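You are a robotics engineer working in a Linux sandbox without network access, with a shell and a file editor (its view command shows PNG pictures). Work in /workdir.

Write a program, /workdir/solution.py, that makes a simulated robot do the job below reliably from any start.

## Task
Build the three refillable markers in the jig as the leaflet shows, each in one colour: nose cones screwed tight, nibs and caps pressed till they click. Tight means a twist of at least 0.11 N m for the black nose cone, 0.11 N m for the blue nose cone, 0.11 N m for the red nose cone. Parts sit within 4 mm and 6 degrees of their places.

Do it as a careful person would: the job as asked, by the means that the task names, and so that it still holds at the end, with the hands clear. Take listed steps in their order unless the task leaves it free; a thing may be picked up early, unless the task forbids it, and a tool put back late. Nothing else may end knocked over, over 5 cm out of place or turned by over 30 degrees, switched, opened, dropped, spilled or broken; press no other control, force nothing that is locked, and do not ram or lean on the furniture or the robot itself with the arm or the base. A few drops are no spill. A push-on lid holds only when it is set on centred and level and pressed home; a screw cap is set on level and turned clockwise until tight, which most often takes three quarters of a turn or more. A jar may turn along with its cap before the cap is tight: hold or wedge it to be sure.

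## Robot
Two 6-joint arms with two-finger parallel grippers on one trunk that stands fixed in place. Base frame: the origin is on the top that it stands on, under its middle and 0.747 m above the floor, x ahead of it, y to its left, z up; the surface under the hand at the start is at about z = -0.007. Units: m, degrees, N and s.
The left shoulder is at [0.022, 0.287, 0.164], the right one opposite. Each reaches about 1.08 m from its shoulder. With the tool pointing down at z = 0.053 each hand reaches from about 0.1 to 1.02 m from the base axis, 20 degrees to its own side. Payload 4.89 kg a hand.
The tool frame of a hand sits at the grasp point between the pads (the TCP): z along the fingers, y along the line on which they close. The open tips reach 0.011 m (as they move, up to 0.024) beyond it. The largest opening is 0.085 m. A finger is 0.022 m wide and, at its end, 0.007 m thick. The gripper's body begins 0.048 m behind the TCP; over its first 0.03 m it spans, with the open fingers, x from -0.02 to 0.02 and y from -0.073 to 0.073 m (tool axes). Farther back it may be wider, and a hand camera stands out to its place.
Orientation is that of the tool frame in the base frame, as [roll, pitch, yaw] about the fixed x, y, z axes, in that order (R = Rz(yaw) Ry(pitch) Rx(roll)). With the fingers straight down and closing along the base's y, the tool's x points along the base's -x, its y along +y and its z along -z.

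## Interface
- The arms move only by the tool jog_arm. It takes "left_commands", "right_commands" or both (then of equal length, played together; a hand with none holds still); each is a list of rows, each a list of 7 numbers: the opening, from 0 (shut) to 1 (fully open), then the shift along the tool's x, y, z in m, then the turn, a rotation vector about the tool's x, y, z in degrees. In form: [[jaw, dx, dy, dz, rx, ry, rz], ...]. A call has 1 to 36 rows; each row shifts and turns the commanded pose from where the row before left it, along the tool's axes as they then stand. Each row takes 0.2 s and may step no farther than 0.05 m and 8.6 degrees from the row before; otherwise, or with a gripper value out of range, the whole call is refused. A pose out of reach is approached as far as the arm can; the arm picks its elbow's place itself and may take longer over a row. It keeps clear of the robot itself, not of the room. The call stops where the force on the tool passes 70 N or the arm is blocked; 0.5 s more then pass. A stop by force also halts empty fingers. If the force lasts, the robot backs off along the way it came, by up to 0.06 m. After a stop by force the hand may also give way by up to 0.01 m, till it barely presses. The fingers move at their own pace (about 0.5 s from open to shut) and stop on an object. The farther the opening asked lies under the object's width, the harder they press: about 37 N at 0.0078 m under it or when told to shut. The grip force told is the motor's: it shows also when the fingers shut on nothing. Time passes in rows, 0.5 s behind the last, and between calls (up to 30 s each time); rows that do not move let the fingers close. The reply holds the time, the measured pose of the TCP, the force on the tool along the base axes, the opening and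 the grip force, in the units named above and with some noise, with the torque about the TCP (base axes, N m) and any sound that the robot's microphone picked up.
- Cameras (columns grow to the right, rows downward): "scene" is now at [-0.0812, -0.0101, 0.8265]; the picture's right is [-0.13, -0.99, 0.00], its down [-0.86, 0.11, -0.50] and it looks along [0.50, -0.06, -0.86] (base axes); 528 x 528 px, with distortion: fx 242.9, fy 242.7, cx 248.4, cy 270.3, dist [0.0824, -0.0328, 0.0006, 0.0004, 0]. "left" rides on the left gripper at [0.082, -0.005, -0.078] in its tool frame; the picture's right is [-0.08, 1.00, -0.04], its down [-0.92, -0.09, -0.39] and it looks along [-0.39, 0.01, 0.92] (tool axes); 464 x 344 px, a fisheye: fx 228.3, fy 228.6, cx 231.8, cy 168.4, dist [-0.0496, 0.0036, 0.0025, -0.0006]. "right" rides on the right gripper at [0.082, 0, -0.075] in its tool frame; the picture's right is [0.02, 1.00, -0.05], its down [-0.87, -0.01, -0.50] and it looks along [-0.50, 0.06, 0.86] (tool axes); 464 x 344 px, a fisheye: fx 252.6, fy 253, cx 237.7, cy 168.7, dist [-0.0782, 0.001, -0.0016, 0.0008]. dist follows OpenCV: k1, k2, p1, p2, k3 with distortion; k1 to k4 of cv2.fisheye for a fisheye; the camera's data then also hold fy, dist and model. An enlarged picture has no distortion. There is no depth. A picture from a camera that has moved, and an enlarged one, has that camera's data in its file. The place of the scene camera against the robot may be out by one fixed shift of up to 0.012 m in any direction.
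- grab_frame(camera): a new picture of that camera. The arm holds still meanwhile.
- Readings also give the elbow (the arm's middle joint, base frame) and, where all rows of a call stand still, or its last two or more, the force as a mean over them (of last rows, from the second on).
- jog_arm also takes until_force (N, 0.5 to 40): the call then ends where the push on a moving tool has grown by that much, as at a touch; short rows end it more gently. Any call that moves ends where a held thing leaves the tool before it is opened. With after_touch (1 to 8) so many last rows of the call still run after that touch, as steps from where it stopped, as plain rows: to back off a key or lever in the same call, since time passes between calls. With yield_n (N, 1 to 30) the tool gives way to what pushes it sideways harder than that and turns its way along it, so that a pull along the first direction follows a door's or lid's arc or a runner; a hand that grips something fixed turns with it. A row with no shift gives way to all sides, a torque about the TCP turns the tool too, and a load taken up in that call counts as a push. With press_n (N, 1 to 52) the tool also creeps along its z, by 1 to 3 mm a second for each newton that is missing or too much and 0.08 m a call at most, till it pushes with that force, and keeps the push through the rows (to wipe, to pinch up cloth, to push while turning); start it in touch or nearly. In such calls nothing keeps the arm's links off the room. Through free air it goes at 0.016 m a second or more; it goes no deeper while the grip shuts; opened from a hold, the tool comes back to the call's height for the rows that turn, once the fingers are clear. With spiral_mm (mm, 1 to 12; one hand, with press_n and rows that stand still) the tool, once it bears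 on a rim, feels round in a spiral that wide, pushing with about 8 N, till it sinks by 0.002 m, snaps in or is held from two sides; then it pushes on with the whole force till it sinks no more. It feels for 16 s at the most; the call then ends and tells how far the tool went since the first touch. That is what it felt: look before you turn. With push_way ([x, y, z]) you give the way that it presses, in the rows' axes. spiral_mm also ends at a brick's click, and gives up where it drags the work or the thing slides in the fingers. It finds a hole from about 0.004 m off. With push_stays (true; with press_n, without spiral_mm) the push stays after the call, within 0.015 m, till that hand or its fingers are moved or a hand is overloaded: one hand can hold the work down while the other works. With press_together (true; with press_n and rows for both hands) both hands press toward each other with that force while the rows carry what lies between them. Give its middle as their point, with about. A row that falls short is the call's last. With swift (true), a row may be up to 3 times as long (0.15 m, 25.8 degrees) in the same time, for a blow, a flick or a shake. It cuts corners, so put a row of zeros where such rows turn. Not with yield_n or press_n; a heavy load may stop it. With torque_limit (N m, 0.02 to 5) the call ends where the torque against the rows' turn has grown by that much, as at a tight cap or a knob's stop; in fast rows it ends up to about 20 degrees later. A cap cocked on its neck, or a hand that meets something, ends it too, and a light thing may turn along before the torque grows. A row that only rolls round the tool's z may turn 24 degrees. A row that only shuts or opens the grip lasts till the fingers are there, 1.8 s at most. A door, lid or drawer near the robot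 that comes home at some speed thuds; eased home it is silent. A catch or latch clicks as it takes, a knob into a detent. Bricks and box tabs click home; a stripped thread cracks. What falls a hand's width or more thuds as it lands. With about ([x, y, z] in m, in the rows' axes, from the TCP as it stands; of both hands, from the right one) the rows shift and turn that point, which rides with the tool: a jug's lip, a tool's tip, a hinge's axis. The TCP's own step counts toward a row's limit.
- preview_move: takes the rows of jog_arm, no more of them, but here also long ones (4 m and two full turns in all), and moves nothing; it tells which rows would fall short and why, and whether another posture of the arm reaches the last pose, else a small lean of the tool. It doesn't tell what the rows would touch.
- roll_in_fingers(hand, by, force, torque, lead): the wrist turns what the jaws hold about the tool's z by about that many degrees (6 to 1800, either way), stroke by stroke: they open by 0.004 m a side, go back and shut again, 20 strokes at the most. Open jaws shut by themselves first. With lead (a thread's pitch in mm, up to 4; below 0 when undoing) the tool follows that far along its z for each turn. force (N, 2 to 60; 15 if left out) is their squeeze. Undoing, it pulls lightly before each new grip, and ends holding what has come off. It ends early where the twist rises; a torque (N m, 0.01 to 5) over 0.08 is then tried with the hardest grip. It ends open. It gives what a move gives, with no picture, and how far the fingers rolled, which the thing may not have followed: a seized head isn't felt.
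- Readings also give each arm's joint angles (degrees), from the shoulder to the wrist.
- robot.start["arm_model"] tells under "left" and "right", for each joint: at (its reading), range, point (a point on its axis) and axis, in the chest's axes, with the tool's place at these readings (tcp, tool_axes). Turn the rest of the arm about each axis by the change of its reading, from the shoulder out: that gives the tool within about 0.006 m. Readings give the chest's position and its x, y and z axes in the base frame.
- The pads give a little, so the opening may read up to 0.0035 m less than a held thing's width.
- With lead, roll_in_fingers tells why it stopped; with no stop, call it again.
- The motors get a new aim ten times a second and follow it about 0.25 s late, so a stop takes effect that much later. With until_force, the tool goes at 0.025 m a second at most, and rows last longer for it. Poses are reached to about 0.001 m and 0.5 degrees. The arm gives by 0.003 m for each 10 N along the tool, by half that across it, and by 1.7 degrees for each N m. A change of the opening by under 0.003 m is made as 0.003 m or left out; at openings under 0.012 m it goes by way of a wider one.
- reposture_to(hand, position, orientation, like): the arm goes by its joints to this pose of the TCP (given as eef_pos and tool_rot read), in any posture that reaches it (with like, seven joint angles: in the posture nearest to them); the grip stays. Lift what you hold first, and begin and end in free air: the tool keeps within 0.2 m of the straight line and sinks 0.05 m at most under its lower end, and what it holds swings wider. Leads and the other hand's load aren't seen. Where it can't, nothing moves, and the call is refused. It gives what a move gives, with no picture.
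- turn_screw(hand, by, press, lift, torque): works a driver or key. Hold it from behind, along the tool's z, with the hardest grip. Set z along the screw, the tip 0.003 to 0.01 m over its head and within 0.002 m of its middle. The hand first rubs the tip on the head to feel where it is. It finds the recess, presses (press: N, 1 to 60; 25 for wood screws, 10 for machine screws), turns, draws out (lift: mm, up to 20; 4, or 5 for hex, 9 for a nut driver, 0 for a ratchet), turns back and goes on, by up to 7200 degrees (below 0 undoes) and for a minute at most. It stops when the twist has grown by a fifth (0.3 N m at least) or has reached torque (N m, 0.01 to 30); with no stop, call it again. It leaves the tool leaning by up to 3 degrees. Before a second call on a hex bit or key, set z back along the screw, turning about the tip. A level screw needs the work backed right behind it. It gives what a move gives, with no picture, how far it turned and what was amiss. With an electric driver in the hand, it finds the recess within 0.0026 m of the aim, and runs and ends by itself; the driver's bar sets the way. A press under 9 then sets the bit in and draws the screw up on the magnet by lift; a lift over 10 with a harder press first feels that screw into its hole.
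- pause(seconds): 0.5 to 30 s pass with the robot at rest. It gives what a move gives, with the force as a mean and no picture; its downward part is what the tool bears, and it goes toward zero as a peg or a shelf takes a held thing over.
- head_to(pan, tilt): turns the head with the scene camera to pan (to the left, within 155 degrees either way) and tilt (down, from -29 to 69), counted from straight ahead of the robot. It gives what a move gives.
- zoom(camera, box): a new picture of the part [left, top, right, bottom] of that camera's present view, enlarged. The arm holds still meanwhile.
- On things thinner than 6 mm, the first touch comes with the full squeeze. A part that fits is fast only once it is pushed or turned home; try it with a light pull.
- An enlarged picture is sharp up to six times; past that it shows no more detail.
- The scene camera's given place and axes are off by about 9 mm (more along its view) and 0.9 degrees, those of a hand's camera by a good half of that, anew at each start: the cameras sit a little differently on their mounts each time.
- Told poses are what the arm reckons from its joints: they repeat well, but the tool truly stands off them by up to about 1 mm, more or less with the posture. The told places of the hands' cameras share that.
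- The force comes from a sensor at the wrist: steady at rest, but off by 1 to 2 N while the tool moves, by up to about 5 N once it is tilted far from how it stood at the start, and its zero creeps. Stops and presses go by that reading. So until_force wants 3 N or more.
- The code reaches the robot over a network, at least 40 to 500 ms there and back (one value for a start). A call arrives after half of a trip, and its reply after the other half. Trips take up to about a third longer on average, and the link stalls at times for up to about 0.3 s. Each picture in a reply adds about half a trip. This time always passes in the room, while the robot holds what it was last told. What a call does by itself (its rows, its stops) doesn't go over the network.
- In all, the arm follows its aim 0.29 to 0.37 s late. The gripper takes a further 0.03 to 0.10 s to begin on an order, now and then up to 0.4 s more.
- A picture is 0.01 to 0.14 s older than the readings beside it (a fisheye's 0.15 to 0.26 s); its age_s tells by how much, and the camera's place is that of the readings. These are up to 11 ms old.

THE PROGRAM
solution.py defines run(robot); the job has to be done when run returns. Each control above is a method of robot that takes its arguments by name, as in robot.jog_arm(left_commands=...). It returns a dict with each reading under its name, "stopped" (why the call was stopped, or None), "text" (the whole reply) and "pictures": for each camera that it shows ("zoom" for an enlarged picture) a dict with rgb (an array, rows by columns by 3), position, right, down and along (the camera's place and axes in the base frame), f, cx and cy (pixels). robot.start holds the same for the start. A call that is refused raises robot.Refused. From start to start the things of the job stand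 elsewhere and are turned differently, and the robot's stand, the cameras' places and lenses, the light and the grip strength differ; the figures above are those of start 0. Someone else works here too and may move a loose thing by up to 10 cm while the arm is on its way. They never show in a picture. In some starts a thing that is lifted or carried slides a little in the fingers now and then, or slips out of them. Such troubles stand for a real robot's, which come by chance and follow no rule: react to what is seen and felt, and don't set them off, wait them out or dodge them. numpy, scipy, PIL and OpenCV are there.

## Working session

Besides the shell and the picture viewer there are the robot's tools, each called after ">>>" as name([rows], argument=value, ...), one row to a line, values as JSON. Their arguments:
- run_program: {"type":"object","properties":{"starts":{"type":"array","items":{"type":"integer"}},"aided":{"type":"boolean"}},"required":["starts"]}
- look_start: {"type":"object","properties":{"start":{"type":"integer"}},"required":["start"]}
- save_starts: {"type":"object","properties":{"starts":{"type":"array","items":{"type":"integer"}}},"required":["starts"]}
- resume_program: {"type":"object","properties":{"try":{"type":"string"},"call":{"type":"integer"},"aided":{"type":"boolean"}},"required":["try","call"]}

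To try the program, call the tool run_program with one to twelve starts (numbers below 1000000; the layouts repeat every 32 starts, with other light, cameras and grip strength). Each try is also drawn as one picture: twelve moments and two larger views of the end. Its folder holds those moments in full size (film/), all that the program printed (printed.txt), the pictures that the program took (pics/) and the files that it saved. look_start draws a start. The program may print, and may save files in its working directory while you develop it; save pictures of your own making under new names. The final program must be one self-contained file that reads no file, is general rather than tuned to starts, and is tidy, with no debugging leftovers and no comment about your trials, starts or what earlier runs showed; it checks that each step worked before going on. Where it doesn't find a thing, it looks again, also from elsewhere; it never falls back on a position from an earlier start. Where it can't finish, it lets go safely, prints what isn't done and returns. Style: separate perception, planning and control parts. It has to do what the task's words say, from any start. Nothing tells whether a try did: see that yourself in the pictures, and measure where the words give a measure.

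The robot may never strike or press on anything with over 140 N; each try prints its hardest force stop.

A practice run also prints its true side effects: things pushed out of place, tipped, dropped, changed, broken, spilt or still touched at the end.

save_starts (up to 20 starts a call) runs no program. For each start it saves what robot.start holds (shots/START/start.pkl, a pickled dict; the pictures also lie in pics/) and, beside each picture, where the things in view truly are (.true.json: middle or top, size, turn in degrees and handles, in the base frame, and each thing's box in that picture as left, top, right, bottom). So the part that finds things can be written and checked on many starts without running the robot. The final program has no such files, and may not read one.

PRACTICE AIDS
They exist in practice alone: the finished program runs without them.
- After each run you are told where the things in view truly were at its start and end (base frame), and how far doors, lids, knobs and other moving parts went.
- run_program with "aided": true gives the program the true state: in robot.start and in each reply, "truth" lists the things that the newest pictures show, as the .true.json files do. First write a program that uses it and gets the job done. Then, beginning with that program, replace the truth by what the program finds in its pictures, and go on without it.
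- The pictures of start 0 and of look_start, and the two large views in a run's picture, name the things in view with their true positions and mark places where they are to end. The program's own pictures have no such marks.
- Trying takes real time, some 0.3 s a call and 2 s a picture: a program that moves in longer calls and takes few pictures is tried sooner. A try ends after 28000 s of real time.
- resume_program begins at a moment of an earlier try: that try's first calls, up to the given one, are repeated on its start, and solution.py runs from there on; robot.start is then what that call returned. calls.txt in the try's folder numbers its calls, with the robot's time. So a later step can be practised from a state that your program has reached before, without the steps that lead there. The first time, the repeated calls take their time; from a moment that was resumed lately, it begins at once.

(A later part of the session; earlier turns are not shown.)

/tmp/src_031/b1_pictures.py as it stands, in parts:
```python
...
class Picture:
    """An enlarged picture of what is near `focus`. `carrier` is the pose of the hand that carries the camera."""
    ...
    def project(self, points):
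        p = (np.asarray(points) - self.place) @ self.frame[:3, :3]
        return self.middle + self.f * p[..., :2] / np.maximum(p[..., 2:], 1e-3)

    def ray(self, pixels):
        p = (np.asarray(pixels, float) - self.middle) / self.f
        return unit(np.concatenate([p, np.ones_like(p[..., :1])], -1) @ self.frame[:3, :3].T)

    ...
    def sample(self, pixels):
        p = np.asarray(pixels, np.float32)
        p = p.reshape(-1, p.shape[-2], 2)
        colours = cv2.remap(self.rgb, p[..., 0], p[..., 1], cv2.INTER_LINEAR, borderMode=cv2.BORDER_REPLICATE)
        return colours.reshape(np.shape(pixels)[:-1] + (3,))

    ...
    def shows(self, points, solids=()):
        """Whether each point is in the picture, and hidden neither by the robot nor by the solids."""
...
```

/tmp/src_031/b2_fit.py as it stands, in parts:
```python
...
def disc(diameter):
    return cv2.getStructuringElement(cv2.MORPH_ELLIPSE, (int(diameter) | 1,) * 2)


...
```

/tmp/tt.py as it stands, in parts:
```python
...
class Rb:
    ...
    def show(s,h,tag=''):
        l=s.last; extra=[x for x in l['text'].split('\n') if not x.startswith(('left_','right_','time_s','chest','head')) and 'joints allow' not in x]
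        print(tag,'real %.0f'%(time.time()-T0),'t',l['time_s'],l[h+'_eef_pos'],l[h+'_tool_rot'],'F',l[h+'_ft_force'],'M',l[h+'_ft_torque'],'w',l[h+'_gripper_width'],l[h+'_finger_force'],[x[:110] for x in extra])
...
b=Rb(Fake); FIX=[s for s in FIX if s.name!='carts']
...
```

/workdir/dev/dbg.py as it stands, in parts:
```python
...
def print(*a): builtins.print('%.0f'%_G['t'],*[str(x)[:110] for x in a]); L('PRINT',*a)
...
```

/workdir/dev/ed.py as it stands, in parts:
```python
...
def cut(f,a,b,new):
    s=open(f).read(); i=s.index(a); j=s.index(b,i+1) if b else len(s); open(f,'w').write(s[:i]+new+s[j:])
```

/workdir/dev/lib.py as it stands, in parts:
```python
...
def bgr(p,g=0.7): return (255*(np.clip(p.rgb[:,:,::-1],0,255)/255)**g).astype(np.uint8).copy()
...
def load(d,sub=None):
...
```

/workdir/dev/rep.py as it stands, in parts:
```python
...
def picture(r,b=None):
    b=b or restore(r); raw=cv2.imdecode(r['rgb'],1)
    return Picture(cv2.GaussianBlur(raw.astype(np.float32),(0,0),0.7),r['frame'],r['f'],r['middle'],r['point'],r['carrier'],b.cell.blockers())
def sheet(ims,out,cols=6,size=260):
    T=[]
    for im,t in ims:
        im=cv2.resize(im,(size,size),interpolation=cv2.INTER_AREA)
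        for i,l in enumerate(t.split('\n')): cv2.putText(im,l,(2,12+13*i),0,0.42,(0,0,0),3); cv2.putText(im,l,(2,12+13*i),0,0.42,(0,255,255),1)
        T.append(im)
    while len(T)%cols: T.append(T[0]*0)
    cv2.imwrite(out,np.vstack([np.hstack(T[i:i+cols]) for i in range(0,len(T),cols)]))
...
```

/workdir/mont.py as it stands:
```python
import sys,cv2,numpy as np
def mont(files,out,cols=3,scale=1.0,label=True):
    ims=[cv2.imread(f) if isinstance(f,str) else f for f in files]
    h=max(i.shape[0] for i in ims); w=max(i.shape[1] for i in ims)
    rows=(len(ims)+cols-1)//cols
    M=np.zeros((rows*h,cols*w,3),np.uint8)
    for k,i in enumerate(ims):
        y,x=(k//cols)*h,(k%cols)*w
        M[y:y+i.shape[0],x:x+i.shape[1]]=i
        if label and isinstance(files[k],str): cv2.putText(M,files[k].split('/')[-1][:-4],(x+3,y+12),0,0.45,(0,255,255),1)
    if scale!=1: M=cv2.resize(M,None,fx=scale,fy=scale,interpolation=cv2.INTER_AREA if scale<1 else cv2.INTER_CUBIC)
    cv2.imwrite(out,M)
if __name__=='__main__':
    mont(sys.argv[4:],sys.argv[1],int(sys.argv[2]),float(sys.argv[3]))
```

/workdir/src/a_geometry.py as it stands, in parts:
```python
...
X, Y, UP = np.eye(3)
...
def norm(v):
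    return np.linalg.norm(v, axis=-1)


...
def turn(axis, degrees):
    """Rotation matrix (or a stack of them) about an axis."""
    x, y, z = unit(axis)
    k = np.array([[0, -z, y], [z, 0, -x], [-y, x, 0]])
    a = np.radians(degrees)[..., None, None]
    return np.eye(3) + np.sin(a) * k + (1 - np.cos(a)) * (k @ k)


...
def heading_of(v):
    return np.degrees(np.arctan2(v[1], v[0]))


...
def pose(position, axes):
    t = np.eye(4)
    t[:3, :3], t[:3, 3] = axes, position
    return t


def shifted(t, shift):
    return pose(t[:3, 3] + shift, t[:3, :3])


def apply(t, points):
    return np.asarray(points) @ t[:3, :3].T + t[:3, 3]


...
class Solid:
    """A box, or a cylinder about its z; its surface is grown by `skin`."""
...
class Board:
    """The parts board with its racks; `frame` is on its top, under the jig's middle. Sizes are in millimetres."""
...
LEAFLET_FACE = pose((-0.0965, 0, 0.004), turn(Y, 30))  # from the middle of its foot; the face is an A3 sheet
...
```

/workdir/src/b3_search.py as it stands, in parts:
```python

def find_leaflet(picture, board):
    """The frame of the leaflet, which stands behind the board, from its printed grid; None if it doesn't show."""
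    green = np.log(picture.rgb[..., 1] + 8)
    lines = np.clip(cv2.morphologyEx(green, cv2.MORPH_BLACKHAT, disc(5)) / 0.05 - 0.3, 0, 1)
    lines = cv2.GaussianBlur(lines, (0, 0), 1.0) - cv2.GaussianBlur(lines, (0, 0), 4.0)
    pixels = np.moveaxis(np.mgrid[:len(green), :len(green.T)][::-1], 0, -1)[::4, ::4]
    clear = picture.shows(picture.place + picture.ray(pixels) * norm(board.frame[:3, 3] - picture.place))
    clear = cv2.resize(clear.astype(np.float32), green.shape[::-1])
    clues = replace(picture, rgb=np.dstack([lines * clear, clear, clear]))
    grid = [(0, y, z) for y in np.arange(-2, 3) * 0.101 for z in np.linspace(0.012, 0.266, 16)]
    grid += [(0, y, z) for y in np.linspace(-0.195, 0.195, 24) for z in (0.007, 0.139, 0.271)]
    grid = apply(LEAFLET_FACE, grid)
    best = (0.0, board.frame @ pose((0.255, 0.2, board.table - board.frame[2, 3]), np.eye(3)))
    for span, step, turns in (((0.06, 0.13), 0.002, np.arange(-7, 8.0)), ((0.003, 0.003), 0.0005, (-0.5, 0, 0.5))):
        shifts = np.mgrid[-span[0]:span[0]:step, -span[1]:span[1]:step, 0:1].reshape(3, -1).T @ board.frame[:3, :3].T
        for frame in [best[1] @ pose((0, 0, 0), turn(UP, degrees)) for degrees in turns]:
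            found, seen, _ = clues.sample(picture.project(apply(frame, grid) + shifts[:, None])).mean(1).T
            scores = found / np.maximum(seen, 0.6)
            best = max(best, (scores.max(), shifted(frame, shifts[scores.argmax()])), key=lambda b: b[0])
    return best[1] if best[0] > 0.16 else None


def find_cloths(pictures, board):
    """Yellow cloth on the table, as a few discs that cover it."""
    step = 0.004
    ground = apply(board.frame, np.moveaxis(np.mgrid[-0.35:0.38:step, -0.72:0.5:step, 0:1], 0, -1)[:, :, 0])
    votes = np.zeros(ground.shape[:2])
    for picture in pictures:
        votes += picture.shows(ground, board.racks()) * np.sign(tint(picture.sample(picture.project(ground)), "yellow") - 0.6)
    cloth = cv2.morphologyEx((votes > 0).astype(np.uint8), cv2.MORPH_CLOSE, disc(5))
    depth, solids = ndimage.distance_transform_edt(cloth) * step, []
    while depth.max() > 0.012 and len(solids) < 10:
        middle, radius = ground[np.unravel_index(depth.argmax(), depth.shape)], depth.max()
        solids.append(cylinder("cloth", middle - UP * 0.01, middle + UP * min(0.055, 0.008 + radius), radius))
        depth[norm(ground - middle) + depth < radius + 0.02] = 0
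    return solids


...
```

```bash
cd /workdir && cat src/e2_builder.py; cat dev/dbg.py dev/rep.py dev/seg.sh dev/ed.py
```

```text
TOUCH = 4  # newtons that tell a touch
TIGHT = 0.16  # newton metres to which a nose cone is turned: what is asked, with room for the sensor's error
TRIES = 7  # for each part
PECKS = [0 * X, *(0.0012 * direction(heading) for heading in (0, 120, 240, 60, 180, 300))]  # round a hole's middle


class Builder:
    """Builds the markers step by step, and checks each part before it goes on."""

    def __init__(self, robot):
        self.cell = Cell(robot)
        self.bench, self.scout = self.cell.bench, Scout(self.cell)
        self.troubles = (Trouble, robot.Refused)
        self.done = set()  # the names of the parts that are home and checked

    def build(self):
        self.scout.survey()
        colours = list(self.bench.jig.colours)
        for kind in STEPS:
            for attempt in range(TRIES):
                self.cell.whim = min(attempt, 3)
                missing = [colour for colour in colours if f"{colour} {kind}" not in self.done]
                if missing and attempt in (2, 5):
                    self.attempt("a new look round", self.scout.survey)
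                for colour in missing:
                    self.attempt(f"{colour} {kind}", self.add, kind, colour)
            colours = [colour for colour in colours if f"{colour} {kind}" in self.done]

    def attempt(self, what, action, *arguments):
        try:
            action(*arguments)
        except self.troubles as trouble:
            print(f"{what}: {trouble}")
        self.bench.cloth_give = 0.0

    def finish(self):
        """Takes the hands clear of the work, and tells what is left to do."""
        for arm in sorted(self.cell.arms.values(), key=self.cell.parked):
            try:
                self.cell.park(arm)
            except self.troubles:
                arm.rise(0.1)
        missing = [f"{colour} {kind}" for kind in STEPS for colour in COLOURS if f"{colour} {kind}" not in self.done]
        print("Not done: " + ", ".join(missing) if missing else "All three markers are built.")

    def add(self, kind, colour):
        """Brings a part to its marker unless it is there already, drives it home, and checks it."""
        heights, clicked = self.bench.heights[colour], False
        if not (kind in heights and self.is_on(kind, colour)):
            clicked = self.bring(kind, colour)
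        part = self.bench.marker(colour)[-1]
        if kind == "cone":
            self.screw(part)
        elif heights[kind] > 2.5 and not clicked:
            self.press(part)
        heights[kind] = STEPS[kind].seat
        if not self.is_on(kind, colour):
            raise Trouble("it is not on its marker")
        self.done.add(part.name)

    def is_on(self, kind, colour):
        """Whether the last part of a marker is really there; if not, it counts as lost."""
        if self.scout.see_marker(colour):
            return True
        self.scout.lose(f"{colour} {kind}", self.bench.jig.floor(colour))
        del self.bench.heights[colour][kind]
        return False

    def best_plan(self, part, planner, *more):
        """The better of both arms' plans for a part: (cost, arm, grasp)."""
        best = (np.inf, None, None)
        for arm in self.cell.arms.values():
            parked = self.cell.parked(arm)
            start = arm.model.posture(pose(part.centre + UP * 0.1, tool_axes(0)))[0] if parked else arm.posture
            grasp = planner(self.cell.space(arm, [part.name]), self.bench, part, start, *more)
            if grasp and grasp.cost + 0.7 * parked < best[0]:
                best = (grasp.cost + 0.7 * parked, arm, grasp)
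        return best

    def choose(self, part, bearable):
        """An arm and a grasp to build a part in or, where that costs more than is bearable, to move it first."""
        for give in (0, 0.008, 0.016, 0.06):
            self.bench.cloth_give = give
            best = self.best_plan(part, plan_building)
            if best[0] > bearable:
                moving = self.best_plan(part, plan_moving, lambda laid: self.best_plan(laid, plan_building)[0])
                best = min(best, moving, key=lambda plan: plan[0])
            if best[0] < np.inf or gap_to(self.bench.cloths, part.surface()) >= 0.05:
                break
        return best[1:]

    def bring(self, kind, colour):
        """Puts a loose part on its marker; tells whether it has clicked home already."""
        for moves in range(3):
            part, pictures = self.scout.find(kind, colour)
            arm, grasp = self.choose(part, 3.5 + 2 * moves)
            if grasp is None:
                self.make_room(part)
                continue
            clicked = self.carry(arm, grasp, part, pictures)
            if grasp.lay_at is None:
                return clicked
        raise Trouble("the fingers cannot get at it")

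    def make_room(self, part):
        """Moves the nearest other part away from one that the fingers cannot get at."""
        gap = lambda other: gap_to(other.solids(), part.surface())
        others = [other for other in self.bench.loose.values() if other.name != part.name and gap(other) < 0.03]
        for other in sorted(others, key=gap):
            other, pictures = self.scout.find(other.kind, other.colour)
            _, arm, grasp = self.best_plan(other, plan_moving, lambda laid: 0)
            if grasp is not None:
                return self.carry(arm, grasp, other, pictures)
        raise Trouble("the fingers cannot get at it")

    def carry(self, arm, grasp, part, pictures):
        """Takes a part to where the grasp is meant for. If that fails, it goes back to where it was."""
        grasp = self.reach(arm, grasp, part, pictures)
        try:
            self.lift(arm, grasp, self.bench.loose[part.name])
            if grasp.lay_at is None:
                return self.insert(arm)
            return self.lay_down(arm, grasp.lay_at, grasp.opening)
        finally:
            if arm.held is not None:
                self.take_back(arm, grasp)

    def reach(self, arm, grasp, part, pictures):
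        """Sets the open fingers round a part; returns the grasp as the last look has corrected it."""
        self.cell.go(arm, shifted(grasp.tool, UP * HOVER), grasp.opening)
        motion = self.scout.confirm(arm, part, pictures)
        self.bench.loose[part.name], tool = part.moved(motion), motion @ grasp.tool
        arm.settle(shifted(tool, UP * (HOVER - 0.005)))
        arm.lower(HOVER - 0.005, TOUCH, 0.0025)
        if arm.tool[2, 3] > tool[2, 3] + 0.002:
            arm.rise(HOVER)
            raise Trouble("the fingers met something on their way down")
        arm.settle(shifted(tool, UP * max(arm.tool[2, 3] - tool[2, 3] - 0.0007, 0)))
        return replace(grasp, tool=tool)

    def lift(self, arm, grasp, part):
        """Grips a part, gently if it is a thin cap, and lifts it clear."""
        arm.set_fingers(grasp.width - (0.005 if part.kind == "cap" else 0.012))
        if not arm.squeezes or not -0.005 < arm.width - grasp.width < 0.002:
            arm.set_fingers(grasp.opening)
            arm.rise(HOVER)
            raise Trouble("the fingers did not get it")
        held = part.moved(np.linalg.inv(arm.tool))
        by_ends = abs(held.axis[1]) > 0.7
        arm.held = held.placed(held.centre * [1, 0, 1], held.axis if by_ends else unit(held.axis * [1, 0, 1]))
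        del self.bench.loose[part.name]
        arm.rise(HOVER + 0.01 * (part.kind == "cartridge"))

    def let_go(self, arm, opening):
        """Opens the fingers and takes them up past the part; returns the part as it was left."""
        part, arm.held = arm.held.moved(arm.tool), None
        arm.set_fingers(opening)
        lowest = apply(arm.tool, hand_balls(round(opening * 1000))[0][:, :3])[:, 2].min()
        arm.rise(part.surface()[:, 2].max() + 0.012 - lowest)
        return part

    def lay_down(self, arm, tool, opening):
        rise = HOVER + 0.01 * (arm.held.kind == "cartridge")
        self.cell.go(arm, shifted(tool, UP * rise))
        for aside in PECKS:
            arm.settle(shifted(tool, UP * rise + aside))
            arm.lower(rise + 0.001, TOUCH)
            if arm.tool[2, 3] < tool[2, 3] + 0.008:
                break
        part = self.let_go(arm, opening)
        self.bench.loose[part.name] = part

    def take_back(self, arm, grasp):
        """Lays the held part down where it came from, or failing that right below; notes it as lost if it fell."""
        try:
            if arm.squeezes:
                self.lay_down(arm, grasp.tool, grasp.opening)
        finally:
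            if arm.held is not None and arm.squeezes:
                while arm.tool[2, 3] > self.bench.board.table and not arm.lower(0.07, TOUCH):
                    continue
                part = self.let_go(arm, grasp.opening)
                self.bench.loose[part.name] = part
            elif arm.held is not None:
                part, arm.held = arm.held.moved(arm.tool), None
                self.scout.lose(part.name, part.centre)
                heights = self.bench.heights[part.colour]
                is_next = part.kind == list(STEPS)[len(heights)]
                if is_next and norm((part.foot - self.bench.jig.floor(part.colour))[:2]) < 0.015:
                    heights[part.kind] = STEPS[part.kind].rest  # it may have fallen into its place

    def line_up(self, arm):
        """Takes the held part to just above its marker, after a look at both; returns the tool's pose at the entry."""
        cell, bench, held = self.cell, self.bench, arm.held
        cost, entry = plan_setting(cell.space(arm), bench, held, arm.posture)
        _, points, hiders = self.scout.landmarks(held.colour)
        tools, costs = waiting_poses(entry)
        start = arm.model.posture(entry)
        _, tool = plan_view(cell.space(arm), arm.camera.mount, start, tools, costs, points, hiders, 0.004)
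        if cost == np.inf or tool is None:
            raise Trouble("there is no room at the marker")
        cell.go(arm, tool)
        aside = self.scout.see_target(arm, held.colour)
        self.scout.see_held(arm)
        target = bench.in_marker(held.kind, held.colour, STEPS[held.kind].entry)
        entry = shifted(brought_to(entry, arm.held, target), aside)
        cell.go(arm, shifted(entry, UP * 0.012))
        return entry

    def insert(self, arm):
        """Puts the held part in or on its marker, as far as it goes in the fingers; tells whether it clicked home."""
        kind, colour, step = arm.held.kind, arm.held.colour, STEPS[arm.held.kind]
        opening, clicks = 2 * arm.held.radius + 0.01, arm.clicks

        def above(height):
            return arm.held.moved(arm.tool).foot[2] - self.bench.in_marker(kind, colour, height).foot[2]

        for aside in PECKS[:4]:
            entry = shifted(self.line_up(arm), aside)
            arm.settle(shifted(entry, UP * 0.005))
            lowest = entry[2, 3] - free_depth(replace(self.cell.space(arm), opening=opening), entry, above(step.seat))
            for force, pace in ((TOUCH, 0.0015), (2 * TOUCH, 0.001)):
                if above(step.caught) > 0:
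                    arm.lower(min(above(step.caught) + 0.004, arm.tool[2, 3] - lowest), force, pace)
            if above(step.caught) > 0:
                arm.bear_down(10, 5, spiral_mm=4)
            if above(step.caught) <= 0:
                break
            arm.rise(0.015 - above(step.entry))
        else:
            raise Trouble("it did not go in")
        arm.lower(arm.tool[2, 3] - lowest, 16 if kind in ("cartridge", "nib") else TOUCH, 0.001)
        clicked = arm.clicks > clicks and above(step.seat) < 0.002
        self.bench.heights[colour][kind] = self.bench.height_of(arm.held.moved(arm.tool))
        self.let_go(arm, opening)
        return clicked

    def press(self, part):
        """Presses a part home with the shut finger tips, no harder than it takes."""
        arm, tool = self.plan_over(part, part.top[2] + tip_reach(0), np.arange(-150, 151, 15), False)
        tool = shifted(tool, tool[:3, 1] * 0.0035 * (part.kind == "nib"))
        self.cell.go(arm, shifted(tool, UP * 0.015), 0.0)
        arm.settle(shifted(tool, UP * 0.008))
        home = self.bench.in_marker(part.kind, part.colour, STEPS[part.kind].seat).top[2] + tip_reach(0)
        free_force, clicks = arm.force, arm.clicks
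        for force in (22, 38, 52):
            if force <= 40:
                arm.lower(arm.tool[2, 3] - home + force * GIVE + 0.003, force, 0.001)
            else:
                arm.bear_down(force, 10)
            arm.unload(free_force)
            seated = abs(arm.tool[2, 3] - home) < 0.002
            if arm.clicks > clicks or seated and force > {"barrel": 0, "cartridge": 30}.get(part.kind, np.inf):
                break
        self.bench.heights[part.colour][part.kind] += (arm.tool[2, 3] - tool[2, 3]) * 1000 / part.scale
        arm.rise(0.02)
        if arm.clicks == clicks and not seated:
            raise Trouble("it did not go home")

    def plan_over(self, part, height, rolls, all_rolls):
        """The arm and the pose with which the fingers point down at a part in the jig, with one of the wrist's rolls."""
        for arm in self.scout.arms_for(part.top):
            tools = arm.model.solve([(*part.top[:2], height, 0, 0, roll) for roll in rolls])[0]
            costs = ease(replace(self.cell.space(arm, [part.name]), opening=0.03), tools, arm.posture, 0.03, 0.003)
            if (costs.max() if all_rolls else costs.min()) < np.inf:
                return arm, tools[0 if all_rolls else costs.argmin()]
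        raise Trouble("there is no room over the marker")

    def screw(self, cone):
        """Turns a nose cone by its neck till it is tight. Pressing down wedges the barrel against the jig's floor."""
        shoulder, neck = cone.profile[5]
        grip_height = lambda part: part.at(shoulder)[2] + tip_reach(2 * neck) + 0.001
        home = grip_height(self.bench.in_marker("cone", cone.colour, STEPS["cone"].seat))
        arm, tool = self.plan_over(cone, grip_height(cone), np.arange(160, -161, -20), True)
        opening, snug, tight = 2 * neck + 0.012, False, False
        self.cell.go(arm, shifted(tool, UP * 0.025), opening)
        arm.settle(shifted(tool, UP * 0.02))
        free_force = arm.force
        arm.lower(0.02, TOUCH)
        try:
            for stroke in range(12):
                arm.settle(tool)
                arm.set_fingers(0)
                if not abs(arm.width - 2 * neck) < 0.004:
                    raise Trouble("the fingers did not get its neck")
                slowly = snug or stroke >= 5
                force, degrees, limit = (35 if stroke < 7 else 50, 4, TIGHT) if slowly else (15, 20, 0.06)
                arm.bear_down(force, 5)
                rows = [(0, 0, 0, 0, 0, degrees)] * min(320 // degrees, ROWS_PER_CALL)
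                stopped = "torque" in arm.jog(rows, press_n=force, torque_limit=limit)
                snug, tight = snug or stopped, slowly and stopped
                arm.unload(free_force)
                tool[2, 3] = arm.tool[2, 3]
                if tight:
                    break
                arm.set_fingers(opening)
                back = arm.posture[5] - 160
                count = int(abs(back) / 20) + 1
                arm.jog([(0, 0, -0.002, 0, 0, 0)] + [(0, 0, 0, 0, 0, back / count)] * count + [STILL] * 2)
        finally:
            self.bench.heights[cone.colour]["cone"] += (tool[2, 3] - grip_height(cone)) * 1000 / cone.scale
            arm.unload(free_force)
            arm.set_fingers(opening)
            arm.rise(0.03)
        if not tight or tool[2, 3] > home + 0.003:
            raise Trouble("it did not screw down tight")


def run(robot):
    builder = Builder(robot)
    try:
        builder.build()
    except builder.troubles as trouble:
        print(f"Giving up: {trouble}")
    builder.finish()


# ---- debugging wrapper
import pickle,time,builtins,sys,traceback,os
np.set_printoptions(precision=4,suppress=True,linewidth=250)
_LOG=open('log.txt','a',buffering=1); _G=dict(t=0,n=0,truth={},depth=0,recs=[],np=0)
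_KN={'barrel':'barrel','cartridge':'ink cartridge','cone':'nose cone','nib':'felt nib','cap':'broad cap'}
def L(*a): builtins.print('%6.1f #%d'%(_G['t'],_G['n']),' '*_G['depth'],*a,file=_LOG)
def print(*a): builtins.print('%.0f'%_G['t'],*[str(x)[:110] for x in a]); L('PRINT',*a)
def _tr(p):
    t=_G['truth'].get(p.colour+' '+_KN.get(p.kind,''))
    return '' if t is None else 'err%s tilt%s'%(((p.centre-t['centre'])*1000).round(1),t.get('tilt'))
def _s(x):
    if isinstance(x,Part): return '<%s %s ax%s %s>'%(x.name,x.centre,x.axis.round(2),_tr(x))
    if isinstance(x,Arm): return x.hand
    if isinstance(x,Grasp): return '<G c%.1f m%.1f w%.0f %s>'%(x.cost,(x.opening-x.width)*500,x.width*1000,'MOVE' if x.lay_at is not None else '')
    if isinstance(x,Picture): return 'pic%s'%_ID.get(id(x.rgb))
    if isinstance(x,np.ndarray): return str(x[:3,3]) if x.shape==(4,4) else (str(x) if x.size<7 else 'arr')
    if isinstance(x,(list,tuple)): return '['+' '.join(_s(y) for y in x[:4])+']'
    if isinstance(x,float): return '%.4g'%x
    return str(x) if isinstance(x,(str,int,bool,np.bool_,type(None))) else '.'
_ID={}
class _Spy:
    def __init__(s,r): s.r=r; s.start=r.start; s.Refused=r.Refused
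    def __getattr__(s,n):
        def f(**k):
            x=getattr(s.r,n)(**k); _G['n']+=1; _G['t']=x.get('time_s',_G['t'])
            if n=='zoom': _G['truth']={t['name']:t for t in x.get('truth',[])}; _G['raw']=x['pictures']['zoom']['rgb']
            if n=='jog_arm':
                h='left' if 'left_commands' in k else 'right'; o={a:b for a,b in k.items() if 'commands' not in a and a!='push_way'}
                ex=[y[:130] for y in x['text'].split('\n') if not y.startswith(('left_','right_','time_s','chest','head')) and 'joints allow' not in y]
                L('    jog',h[0],len(k[h+'_commands']),o or '',x[h+'_eef_pos'],x[h+'_joint angles'][6],'F',x[h+'_ft_force'],'M',x[h+'_ft_torque'][2],'w',x[h+'_gripper_width'],x[h+'_finger_force'],*ex)
            x.pop('truth',None); return x
        return f
def _wrap(o,n,enter=True):
    f=getattr(o,n)
    def g(*a,**k):
        if enter: L('>',n,*[_s(x) for x in a[1:]])
        _G['depth']+=1; t=time.process_time()
        try: r=f(*a,**k)
        except Exception as e: _G['depth']-=1; L('!',n,repr(e)[:150]); raise
        _G['depth']-=1
        if r is not None or not enter: L('<',n,_s(r),'cpu%.1f'%(time.process_time()-t))
        return r
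    setattr(o,n,g)
for _n in 'add reach lift insert let_go lay_down take_back press screw make_room'.split(): _wrap(Builder,_n)
for _n in 'survey jig_is_in_place calibrate_hand look_over inspect confirm see_held see_target see_marker'.split(): _wrap(Scout,_n)
_enl=Camera.enlarge
def _enlarge(s,carrier,point,radius,blockers):
    p=_enl(s,carrier,point,radius,blockers); _G['np']+=1; _ID[id(p.rgb)]=_G['np']; b=_G['b']
    fr=sys._getframe(1); names=[]
    while fr: names.append(fr.f_code.co_name); fr=fr.f_back
    tag=next((n for n in names if n in('inspect','confirm','see_held','see_target','see_marker','look_over','calibrate_hand','find_jig')),'?')
    pickle.dump(dict(n=_G['np'],call=_G['n'],tag=tag,cam=s.name,rgb=cv2.imencode('.png',_G['raw'])[1],frame=p.frame,f=p.f,middle=p.middle,carrier=carrier,truth=_G['truth'],point=point,state=_state(b)),_PK); _PK.flush()
    L('    pic',_G['np'],tag,s.name,'d%.2f el%.0f'%(norm(p.place-point),90-angle_between(p.place-point,UP))); return p
Camera.enlarge=_enlarge; _PK=open('pics.pkl','wb')
def _state(b):
    P=lambda p:None if p is None else (p.kind,p.colour,p.scale,p.foot,p.axis); n=b.bench; S=lambda l:[vars(x) for x in l]
    return dict(arms={h:(a.tool,a.width,P(a.held),a.camera.fix,a.camera.told_mount,a.opening) for h,a in b.cell.arms.items()},jig=n.jig and vars(n.jig),board=n.board and vars(n.board),leaflet=S(n.leaflet),cloths=S(n.cloths),
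      loose=[P(p) for p in n.loose.values()],heights={c:dict(h) for c,h in n.heights.items()},axes=dict(n.axes),done=set(b.done),job=_G.get('job'))
_add=Builder.add
def _add2(s,kind,colour): _G['job']=(kind,colour); pickle.dump(dict(tag='add',call=_G['n'],state=_state(s)),_PK); return _add(s,kind,colour)
Builder.add=_add2
def _spy_fn(n,fmt,callers):
    f=globals()[n]
    def g(*a,**k):
        r=f(*a,**k)
        if sys._getframe(1).f_code.co_name in callers: L('  ',n,fmt(r,*a))
        return r
    globals()[n]=g
_spy_fn('locate',lambda r,*a:_s(r),('inspect',)); _spy_fn('fit_held',lambda r,*a:_s(r)+' was '+_tr(a[0]),('see_held',))
_spy_fn('fit_outlines',lambda r,*a:'%.2f n%d %s %s'%(r.match,r.count,((apply(r.motion,a[0][-1].top)-a[0][-1].top)*1000).round(1),_s(a[0][-1].moved(r.motion))),('confirm','see_marker','see_target'))
_spy_fn('best_set',lambda r,*a:' '.join('%s %.2f %s'%(p.name,next(s for s,q in a[0] if q is p),p.centre.round(3)) for p in r),('survey',))
_spy_fn('find_leaflet',lambda r,*a:_s(r),('place_leaflet',))
_init=Builder.__init__
def _init2(s,r): _init(s,r); _G['b']=s
Builder.__init__=_init2; _run=run
def run(robot):
    pickle.dump({k:v for k,v in robot.start.items()},open('start.pkl','wb')); T0=time.time()
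    try: _run(_Spy(robot))
    except Exception: L(traceback.format_exc()); builtins.print(traceback.format_exc()[-700:])
    L('END real %.0f cpu %.0f'%(time.time()-T0,time.process_time()))
exec(open('/workdir/dev/lib.py').read())
def recs(d):
    f=open(d+'/pics.pkl','rb'); R=[]
    while 1:
        try: r=pickle.load(f)
        except Exception: break
        r['dir']=d; R.append(r)
    return R
_ST={}
class _Rob:
    Refused=KeyError
    def __init__(s,d): s.start=_ST.get(d) or _ST.setdefault(d,pickle.load(open(d+'/start.pkl','rb')))
def restore(r):
    b=Builder(_Rob(r['dir'])); s=r['state']; n=b.bench; P=lambda x:x and Part(*x)
    for h,(tool,w,held,fix,mount,op) in s['arms'].items():
        a=b.cell.arms[h]; a.readings.update({h+'_eef_pos':tool[:3,3],h+'_tool_rot':Rotation.from_matrix(tool[:3,:3]).as_euler('xyz',degrees=True),h+'_gripper_width':w,h+'_finger_force':37*bool(held)}); a.held=P(held); a.camera.fix=fix; a.opening=op
    n.jig=s['jig'] and Jig(**s['jig']); n.board=s['board'] and Board(**s['board']); n.leaflet=[Solid(**x) for x in s['leaflet']]; n.cloths=[Solid(**x) for x in s['cloths']]
    n.loose={p.name:p for p in map(P,s['loose'])}; n.heights={c:dict(h) for c,h in s['heights'].items()} if 'heights' in s else {c:{x[0]:n.height_of(P(x)) for x in m} for c,m in s['markers'].items()}; n.axes=dict(s.get('axes',n.axes)); n.unseen=[]
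    return b
def picture(r,b=None):
    b=b or restore(r); raw=cv2.imdecode(r['rgb'],1)
    return Picture(cv2.GaussianBlur(raw.astype(np.float32),(0,0),0.7),r['frame'],r['f'],r['middle'],r['point'],r['carrier'],b.cell.blockers())
def sheet(ims,out,cols=6,size=260):
    T=[]
    for im,t in ims:
        im=cv2.resize(im,(size,size),interpolation=cv2.INTER_AREA)
        for i,l in enumerate(t.split('\n')): cv2.putText(im,l,(2,12+13*i),0,0.42,(0,0,0),3); cv2.putText(im,l,(2,12+13*i),0,0.42,(0,255,255),1)
        T.append(im)
    while len(T)%cols: T.append(T[0]*0)
    cv2.imwrite(out,np.vstack([np.hstack(T[i:i+cols]) for i in range(0,len(T),cols)]))
def lab(r): return r['dir'].split('start')[1]+':%d'%r['n']
def allrecs(pat): return [r for d in sorted(glob.glob('/workdir/runs/'+pat+'_*')) for r in recs(d)]
#!/bin/bash
# seg.sh RUN START FROM TO [grep -v pattern]
sed -E 's/ +/ /g; s/stopped in row ([0-9]+) \((left|right) hand\): /STOP\1 /; s/the force on the tool changed.*/force/; s/the torque grew.*/torque/; s/(until_|_limit|press_n)//g' /workdir/runs/$1_start$2/log.txt | awk -v a=$3 -v b=$4 '{n=substr($2,2)+0; if(n>=a && n<=b) {$1=""; print}}' | grep -Ev "${5:-xxxx}" | tr -d "'," | sed -E 's/([ \[-])0\./\1./g; s/ cpu[0-9.]+//' | cut -c1-${W:-200}
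def sub(f,*pairs):
    s=open(f).read()
    for a,b in zip(pairs[::2],pairs[1::2]):
        assert a in s,(f,a); s=s.replace(a,b)
    open(f,'w').write(s)
def cut(f,a,b,new):
    s=open(f).read(); i=s.index(a); j=s.index(b,i+1) if b else len(s); open(f,'w').write(s[:i]+new+s[j:])
```

```bash
cd /workdir && cat dev/lib.py; cat > /tmp/t27.py <<'E'
exec(open('/workdir/dev/rep.py').read())
D=pickle.load(open('/tmp/leaf.pkl','rb'))
ims=[]
for n,p,B,LF in D:
    p=Picture(**{**p,'blockers':[Solid(**s) for s in p['blockers']]}); B=Board(**B)
    if n.endswith(('t14','t6','t10','t15')): ims.append((bgr(p),n))
    print(n,p.rgb.shape)
sheet(ims[:4],'v/a.png',2,700)
E
export OMP_NUM_THREADS=1; timeout 300 python /tmp/t27.py | head -3
```

```text
import glob,sys,pickle,json,time,os
sys.path.insert(0,'/workdir')
for _f in sorted(glob.glob('/workdir/src/*.py')): exec(compile(open(_f).read(),_f,'exec'))
from mont import mont
np.set_printoptions(precision=4,suppress=True,linewidth=200)
def pic_of(l,blockers=None):
    d=l['pic']; car={'scene':np.eye(4),'left':l['L'],'right':l['R']}[l['cam']]
    bl=blockers if blockers is not None else ([] if l['cam']=='scene' else [x for x in hand_solids(car,l.get('w',0.085)) if x.name!='camera'])
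    return Picture(cv2.GaussianBlur(d['rgb'].astype(np.float32),(0,0),0.7),frame_of(d),d['f'],np.array([d['cx'],d['cy']]),l['aim'],car,bl)
def bgr(p,g=0.7): return (255*(np.clip(p.rgb[:,:,::-1],0,255)/255)**g).astype(np.uint8).copy()
def draw(im,p,part,col=(0,255,0),solids=()):
    pts=outline(part,p)[0]; ok=p.shows(pts+unit(p.place-part.centre)*0.002,solids)
    for u,o in zip(p.project(pts),ok): cv2.circle(im,tuple(int(round(x*16)) for x in np.clip(u,-1e4,1e4)),12,col if o else (255,0,255),-1,cv2.LINE_AA,4)
    return im
KN={'barrel':'barrel','cartridge':'ink cartridge','cone':'nose cone','nib':'felt nib','cap':'broad cap'}
def load(d,sub=None):
    D=pickle.load(open(d+'/log.pkl','rb')); L=D['log']; o=dict(name=d,log=L,start=D['start'],truth={},jigs={},fix={},sg={})
    for l in L: o['truth'].update(l['truth'])
    dots=find_dots(pic_of(L[0]),0.04); j0=Jig.under([x.foot for x in dots],[x.colour for x in dots]); o['j0']=j0
    for h in HANDS:
        S=[]
        for l in L:
            if l['tag']=='jig' and l['cam']==h:
                p=pic_of(l); x=find_dots(p,0.04); S.append((p,{y.colour:p.project(y.foot) for y in x}) if x else None)
        o['sg'][h]=S; o['fix'][h],o['jigs'][h]=calibrate([s for s in S if s],j0,0.02,np.array([0.08,0,-0.077]))
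    o['jig']=o['jigs']['right']; p=pic_of(L[0])
    o['fix']['scene']=calibrate([(p,{y.colour:p.project(y.foot) for y in dots})],o['jig'],1e-5,p.place)[0]
    for l in L: l['p']=pic_of(l).corrected(o['fix'][l['cam']])
    return o
RUNS=sorted(glob.glob('/workdir/runs/02[78]_*'),key=lambda x:int(x.split('start')[1]))
def ortho(p,F,xr,yr,res,grid=0.01,g=0.7):
    xs=np.arange(xr[0],xr[1],res); ys=np.arange(yr[0],yr[1],res)
    P=F[:3,3]+xs[None,:,None]*F[:3,0]+ys[:,None,None]*F[:3,1]; u=p.project(P)
    im=(255*(p.sample(u)[:,:,::-1]/255)**g).astype(np.uint8).copy(); im[(u<0).any(-1)|(u>p.rgb.shape[0]).any(-1)]=0
    if grid:
        ov=im.copy()
        for ax,r in enumerate((xr,yr)):
            for k in np.arange(np.ceil(r[0]/grid),r[1]/grid):
                c=int(round((k*grid-r[0])/res)); a,b=((c,0),(c,9999)) if ax==0 else ((0,c),(9999,c))
                cv2.line(ov,a,b,(0,255,255) if k%5==0 else (0,160,0),1)
                if k%5==0:
                    for q in (im,ov): cv2.putText(q,'%d'%round(k*grid*1000),(c+2,10) if ax==0 else (2,c-2),0,0.4,(0,255,255))
        im=cv2.addWeighted(im,0.75,ov,0.25,0)
    return im
def wire(im,p,s,col=(0,255,0)):
    C=np.array(list(itertools.product((-1,1),repeat=3))); P=s.centre+(C*s.half)@s.axes.T
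    for i in range(8):
        for j in range(i):
            if np.abs(C[i]-C[j]).sum()==2:
                Q=np.linspace(P[i],P[j],20); Q=Q[(Q-p.place)@p.frame[:3,2]>0.03]
                if len(Q)>1: cv2.polylines(im,[(np.clip(p.project(Q),-1e4,1e4)*16).astype(np.int32)],False,col,1,cv2.LINE_AA,4)
    return im
def world(o):
    j=o['jig']; B=o['board']=Board(j.frame,j.scale); s=o['start']; lf=o['truth']['refillable marker leaflet']
    o['LF']=pose([*lf['centre'][:2],lf['foot_top_z'][0]],turn(UP,lf['yaw']+90))
    A={h:ArmModel(s['arm_model'][h],np.array(s['chest position'])) for h in HANDS}; o['arms']=A
    o['solids']=j.solids()+B.racks()+leaflet_solids(o['LF'])+POST+sum((a.foot_solids() for a in A.values()),[])
    for l in o['log']:
        bl=[]
        for h,T in (('left',l['L']),('right',l['R'])): bl+=A[h].link_solids(T)+[x for x in hand_solids(T,l.get('w',0.085)) if x.name!='camera' or h!=l['cam']]
        l['p'].blockers=bl
    return o
/030_start0 (528, 528, 3)
/030_start2 (528, 528, 3)
030_start27 (528, 528, 3)
```

View /workdir/v/a.png

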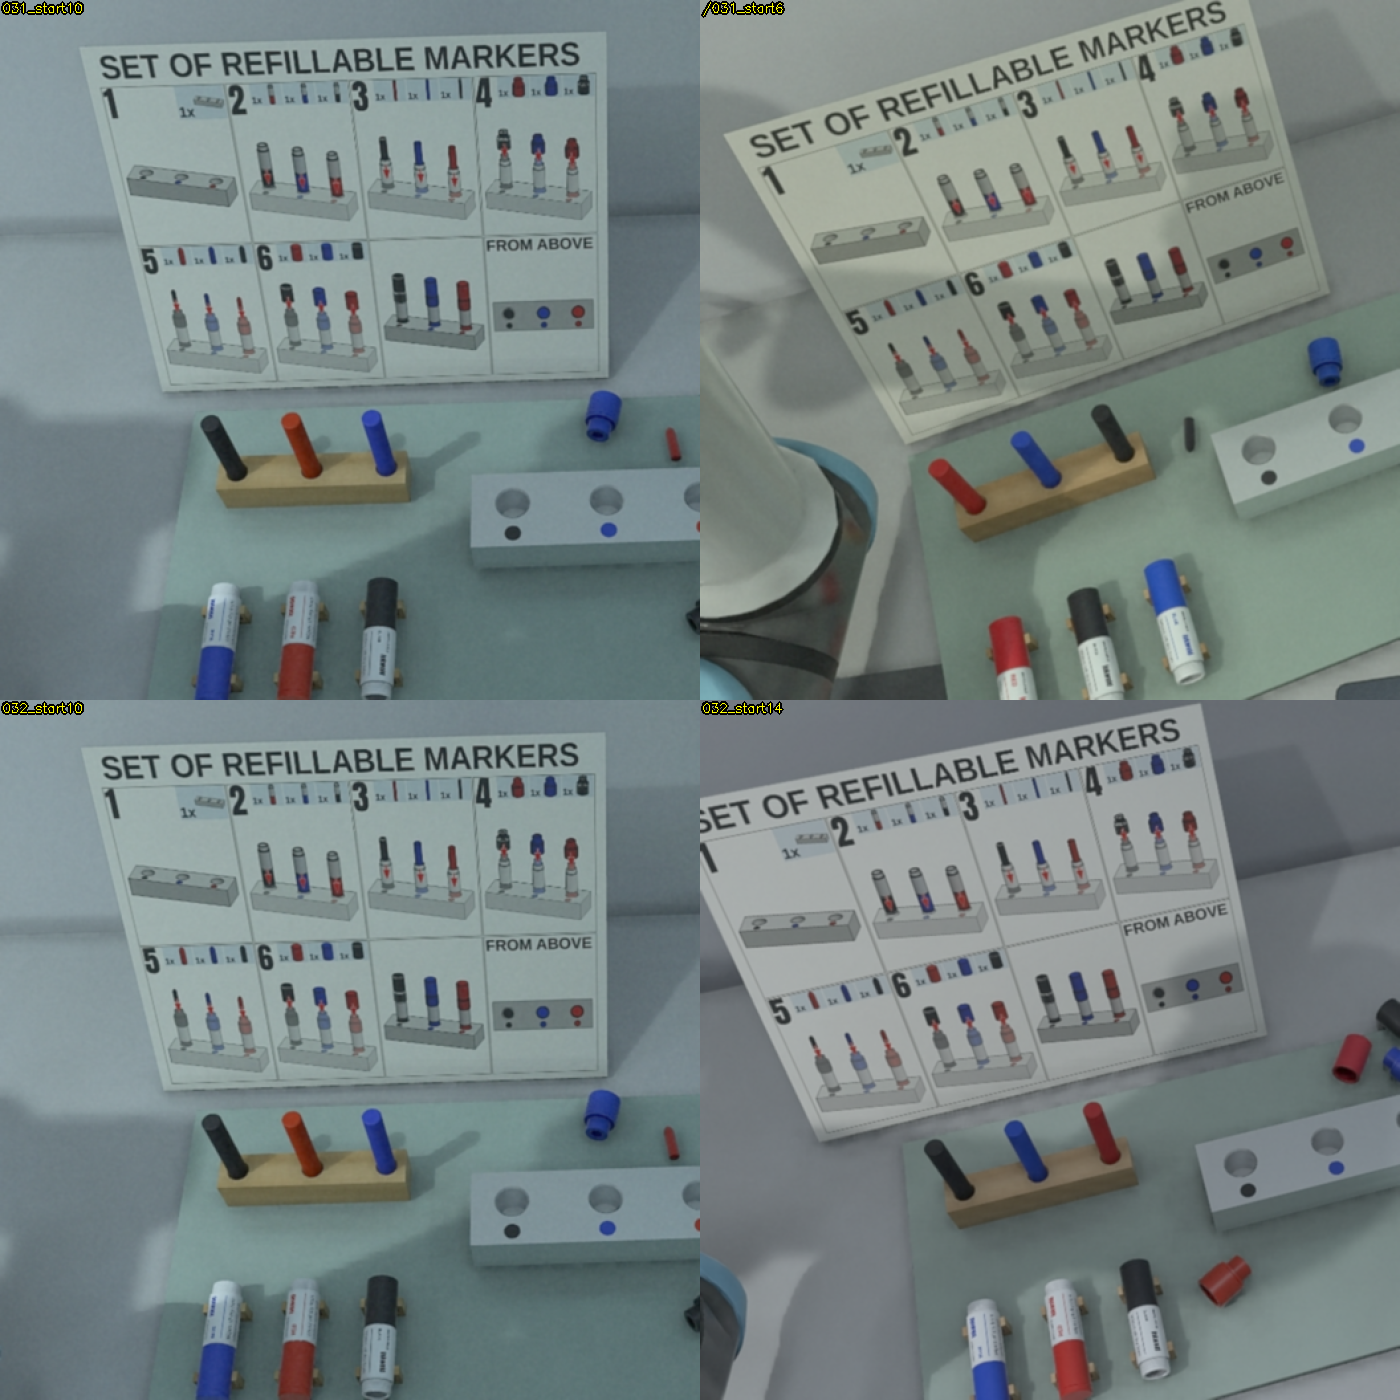

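```bash
cd /workdir && cat > /tmp/t28.py <<'E'
exec(open('/workdir/dev/rep.py').read())
D=pickle.load(open('/tmp/leaf.pkl','rb'))
acc=[]
for n,p,B,LF in D:
    p=Picture(**{**p,'blockers':[Solid(**s) for s in p['blockers']]}); B=Board(**B)
    f=find_leaflet(p,B)
    if norm(f[:3,3]-LF[:3,3])>0.03: continue
    F=f@LEAFLET_FACE
    ys=np.arange(0.24,-0.24,-0.0005); zs=np.arange(0.32,-0.02,-0.0005)
    P=F[:3,3]+ys[None,:,None]*F[:3,1]+zs[:,None,None]*F[:3,2]
    im=p.sample(p.project(P))[...,1]; acc.append(im/np.median(im))
im=np.median(acc,0); im=cv2.cvtColor(np.clip(im*200,0,255).astype(np.uint8),cv2.COLOR_GRAY2BGR)
for y in np.arange(-0.2,0.21,0.05): c=int((0.24-y)/0.0005); cv2.line(im,(c,0),(c,12),(0,0,255)); cv2.putText(im,'%.2f'%y,(c-15,24),0,0.4,(0,0,255))
for z in np.arange(0,0.31,0.02): c=int((0.32-z)/0.0005); cv2.line(im,(0,c),(12,c),(0,0,255)); cv2.putText(im,'%.2f'%z,(14,c+4),0,0.4,(0,0,255))
cv2.imwrite('v/a.png',im)
E
export OMP_NUM_THREADS=1; time timeout 500 python /tmp/t28.py
```

```text
real	0m24.578s
user	0m24.196s
sys	0m1.840s
```

View /workdir/v/a.png

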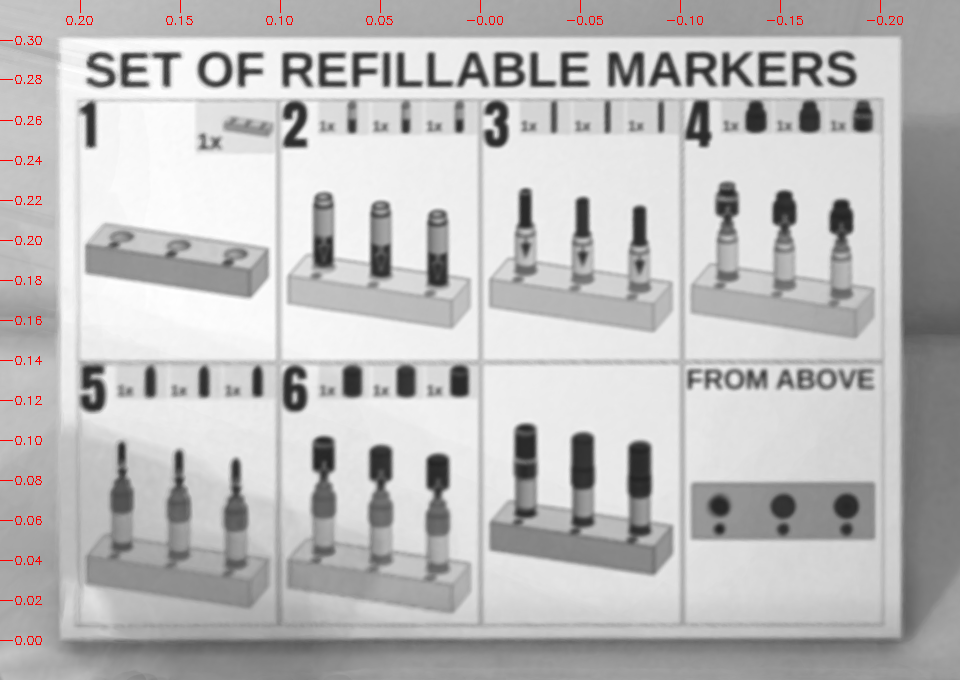

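```bash
cd /workdir && cp -r src /tmp/src_032 && python - <<'E'
exec(open('dev/ed.py').read())
cut('src/b3_search.py','def find_leaflet','def find_cloths','''def find_leaflet(picture, board):
    """The frame of the leaflet, which stands behind the board, from its grid and its title; None if it doesn't show."""
    green = np.log(picture.rgb[..., 1] + 8)
    lines = np.clip(cv2.morphologyEx(green, cv2.MORPH_BLACKHAT, disc(5)) / 0.05 - 0.3, 0, 1)
    lines = cv2.GaussianBlur(lines, (0, 0), 1.0) - cv2.GaussianBlur(lines, (0, 0), 4.0)
    letters = np.clip(cv2.morphologyEx(green, cv2.MORPH_BLACKHAT, disc(9)) / 0.3 - 0.3, 0, 1)
    letters = np.minimum(cv2.GaussianBlur(letters, (0, 0), 4.0), 0.3) - 0.1
    pixels = np.moveaxis(np.mgrid[:len(green), :len(green.T)][::-1], 0, -1)[::4, ::4]
    clear = picture.shows(picture.place + picture.ray(pixels) * norm(board.frame[:3, 3] - picture.place))
    clear = cv2.resize(clear.astype(np.float32), green.shape[::-1])
    clear[[0, -1]] = clear[:, [0, -1]] = 0
    clues = replace(picture, rgb=np.dstack([lines * clear, letters * clear, clear]))
    grid = [(0, y, z) for y in np.arange(-2, 3) * 0.101 for z in np.linspace(0.012, 0.266, 16)]
    grid += [(0, y, z) for y in np.linspace(-0.195, 0.195, 24) for z in (0.007, 0.139, 0.271)]
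    title = [(0, y, 0.285) for y in np.linspace(-0.185, 0.195, 40)]
    marks = apply(LEAFLET_FACE, grid + title)
    best = (0.0, board.frame @ pose((0.255, 0.2, board.table - board.frame[2, 3]), np.eye(3)))
    for span, step, turns in (((0.06, 0.13), 0.002, np.arange(-7, 8.0)), ((0.003, 0.003), 0.0005, (-0.5, 0, 0.5))):
        shifts = np.mgrid[-span[0]:span[0]:step, -span[1]:span[1]:step, 0:1].reshape(3, -1).T @ board.frame[:3, :3].T
        for frame in [best[1] @ pose((0, 0, 0), turn(UP, degrees)) for degrees in turns]:
            found = clues.sample(picture.project(apply(frame, marks) + shifts[:, None]))
            scores = found[:, :len(grid), 0].mean(1) + 0.5 * found[:, len(grid):, 1].mean(1)
            best = max(best, (scores.max(), shifted(frame, shifts[scores.argmax()])), key=lambda b: b[0])
    return best[1] if best[0] > 0.2 else None


''')
E
cat > /tmp/t29.py <<'E'
exec(open('/workdir/dev/rep.py').read())
import inspect
src=open('/workdir/src/b3_search.py').read(); src=src[src.index('def find_leaflet'):src.index('def find_cloths')]
exec(src.replace("            best = max(best, (scores","            ALL.append((scores,frame[:3,3]+shifts))\n            best = max(best, (scores").replace("best[1] if best[0] > 0.2 else None","best"))
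D=pickle.load(open('/tmp/leaf.pkl','rb'))
for n,p,B,LF in D:
    p=Picture(**{**p,'blockers':[Solid(**s) for s in p['blockers']]}); B=Board(**B)
    ALL=[]; s,f=find_leaflet(p,B); S=np.concatenate([a[0] for a in ALL]); P=np.concatenate([a[1] for a in ALL])
    print(n,'%.3f rival %.3f'%(s,S[norm(P-f[:3,3])>0.02].max()),'other %.3f'%S[(np.abs(norm(P-f[:3,3])-0.1)>0.015)&(norm(P-f[:3,3])>0.02)].max(),((f[:3,3]-LF[:3,3])*1000).round(0),round(heading_of(f[:3,0])-heading_of(LF[:3,0]),1))
E
export OMP_NUM_THREADS=1; time timeout 500 python /tmp/t29.py
```

```text
/030_start0 0.377 rival 0.300 other 0.199 [ 1. -0.  0.] -0.5
/030_start2 0.449 rival 0.334 other 0.255 [2. 1. 0.] 0.3
030_start27 0.426 rival 0.317 other 0.214 [ 1. -0.  0.] -0.6
/030_start5 0.373 rival 0.298 other 0.229 [-0. -1.  0.] -0.4
/031_start1 0.383 rival 0.308 other 0.223 [0. 0. 0.] 0.5
031_start10 0.438 rival 0.321 other 0.234 [2. 1. 0.] 0.5
031_start11 0.417 rival 0.281 other 0.221 [-0.  1. -0.] -0.6
031_start13 0.355 rival 0.272 other 0.205 [ 0.  1. -0.] 1.0
031_start19 0.441 rival 0.302 other 0.227 [2. 1. 0.] -0.3
031_start22 0.411 rival 0.306 other 0.231 [-1.  0.  0.] 0.5
/031_start3 0.401 rival 0.298 other 0.224 [ 1. -0.  1.] 0.5
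/031_start4 0.437 rival 0.307 other 0.243 [-0.  2.  0.] 0.1
/031_start6 0.427 rival 0.326 other 0.225 [-1. -0.  0.] 0.2
/031_start7 0.339 rival 0.278 other 0.193 [-1.  1. -0.] 0.2
/031_start8 0.420 rival 0.318 other 0.237 [0. 0. 0.] 0.3
/031_start9 0.454 rival 0.343 other 0.238 [-1.  1.  0.] 0.6
/032_start1 0.388 rival 0.318 other 0.224 [-0.  1. -0.] 0.5
032_start10 0.429 rival 0.312 other 0.237 [2. 1. 0.] 0.6
032_start12 0.400 rival 0.305 other 0.219 [ 0. -1.  0.] -0.6
032_start14 0.370 rival 0.297 other 0.198 [ 1. -0. -0.] -0.3
032_start15 0.429 rival 0.328 other 0.240 [ 3. -1. -1.] -0.8
032_start16 0.396 rival 0.300 other 0.219 [-1.  0. -0.] 0.3
032_start17 0.415 rival 0.308 other 0.222 [ 1.  2. -0.] -0.1
032_start18 0.360 rival 0.281 other 0.211 [-1. -1. -0.] -0.1
032_start19 0.438 rival 0.305 other 0.226 [2. 1. 0.] -0.4
032_start20 0.399 rival 0.305 other 0.217 [-0.  1.  0.] 0.1
032_start21 0.425 rival 0.330 other 0.225 [ 1. -0. -0.] -0.7
032_start27 0.411 rival 0.309 other 0.209 [ 1. -1.  0.] -0.7
real	0m24.983s
user	0m24.073s
sys	0m2.765s
```

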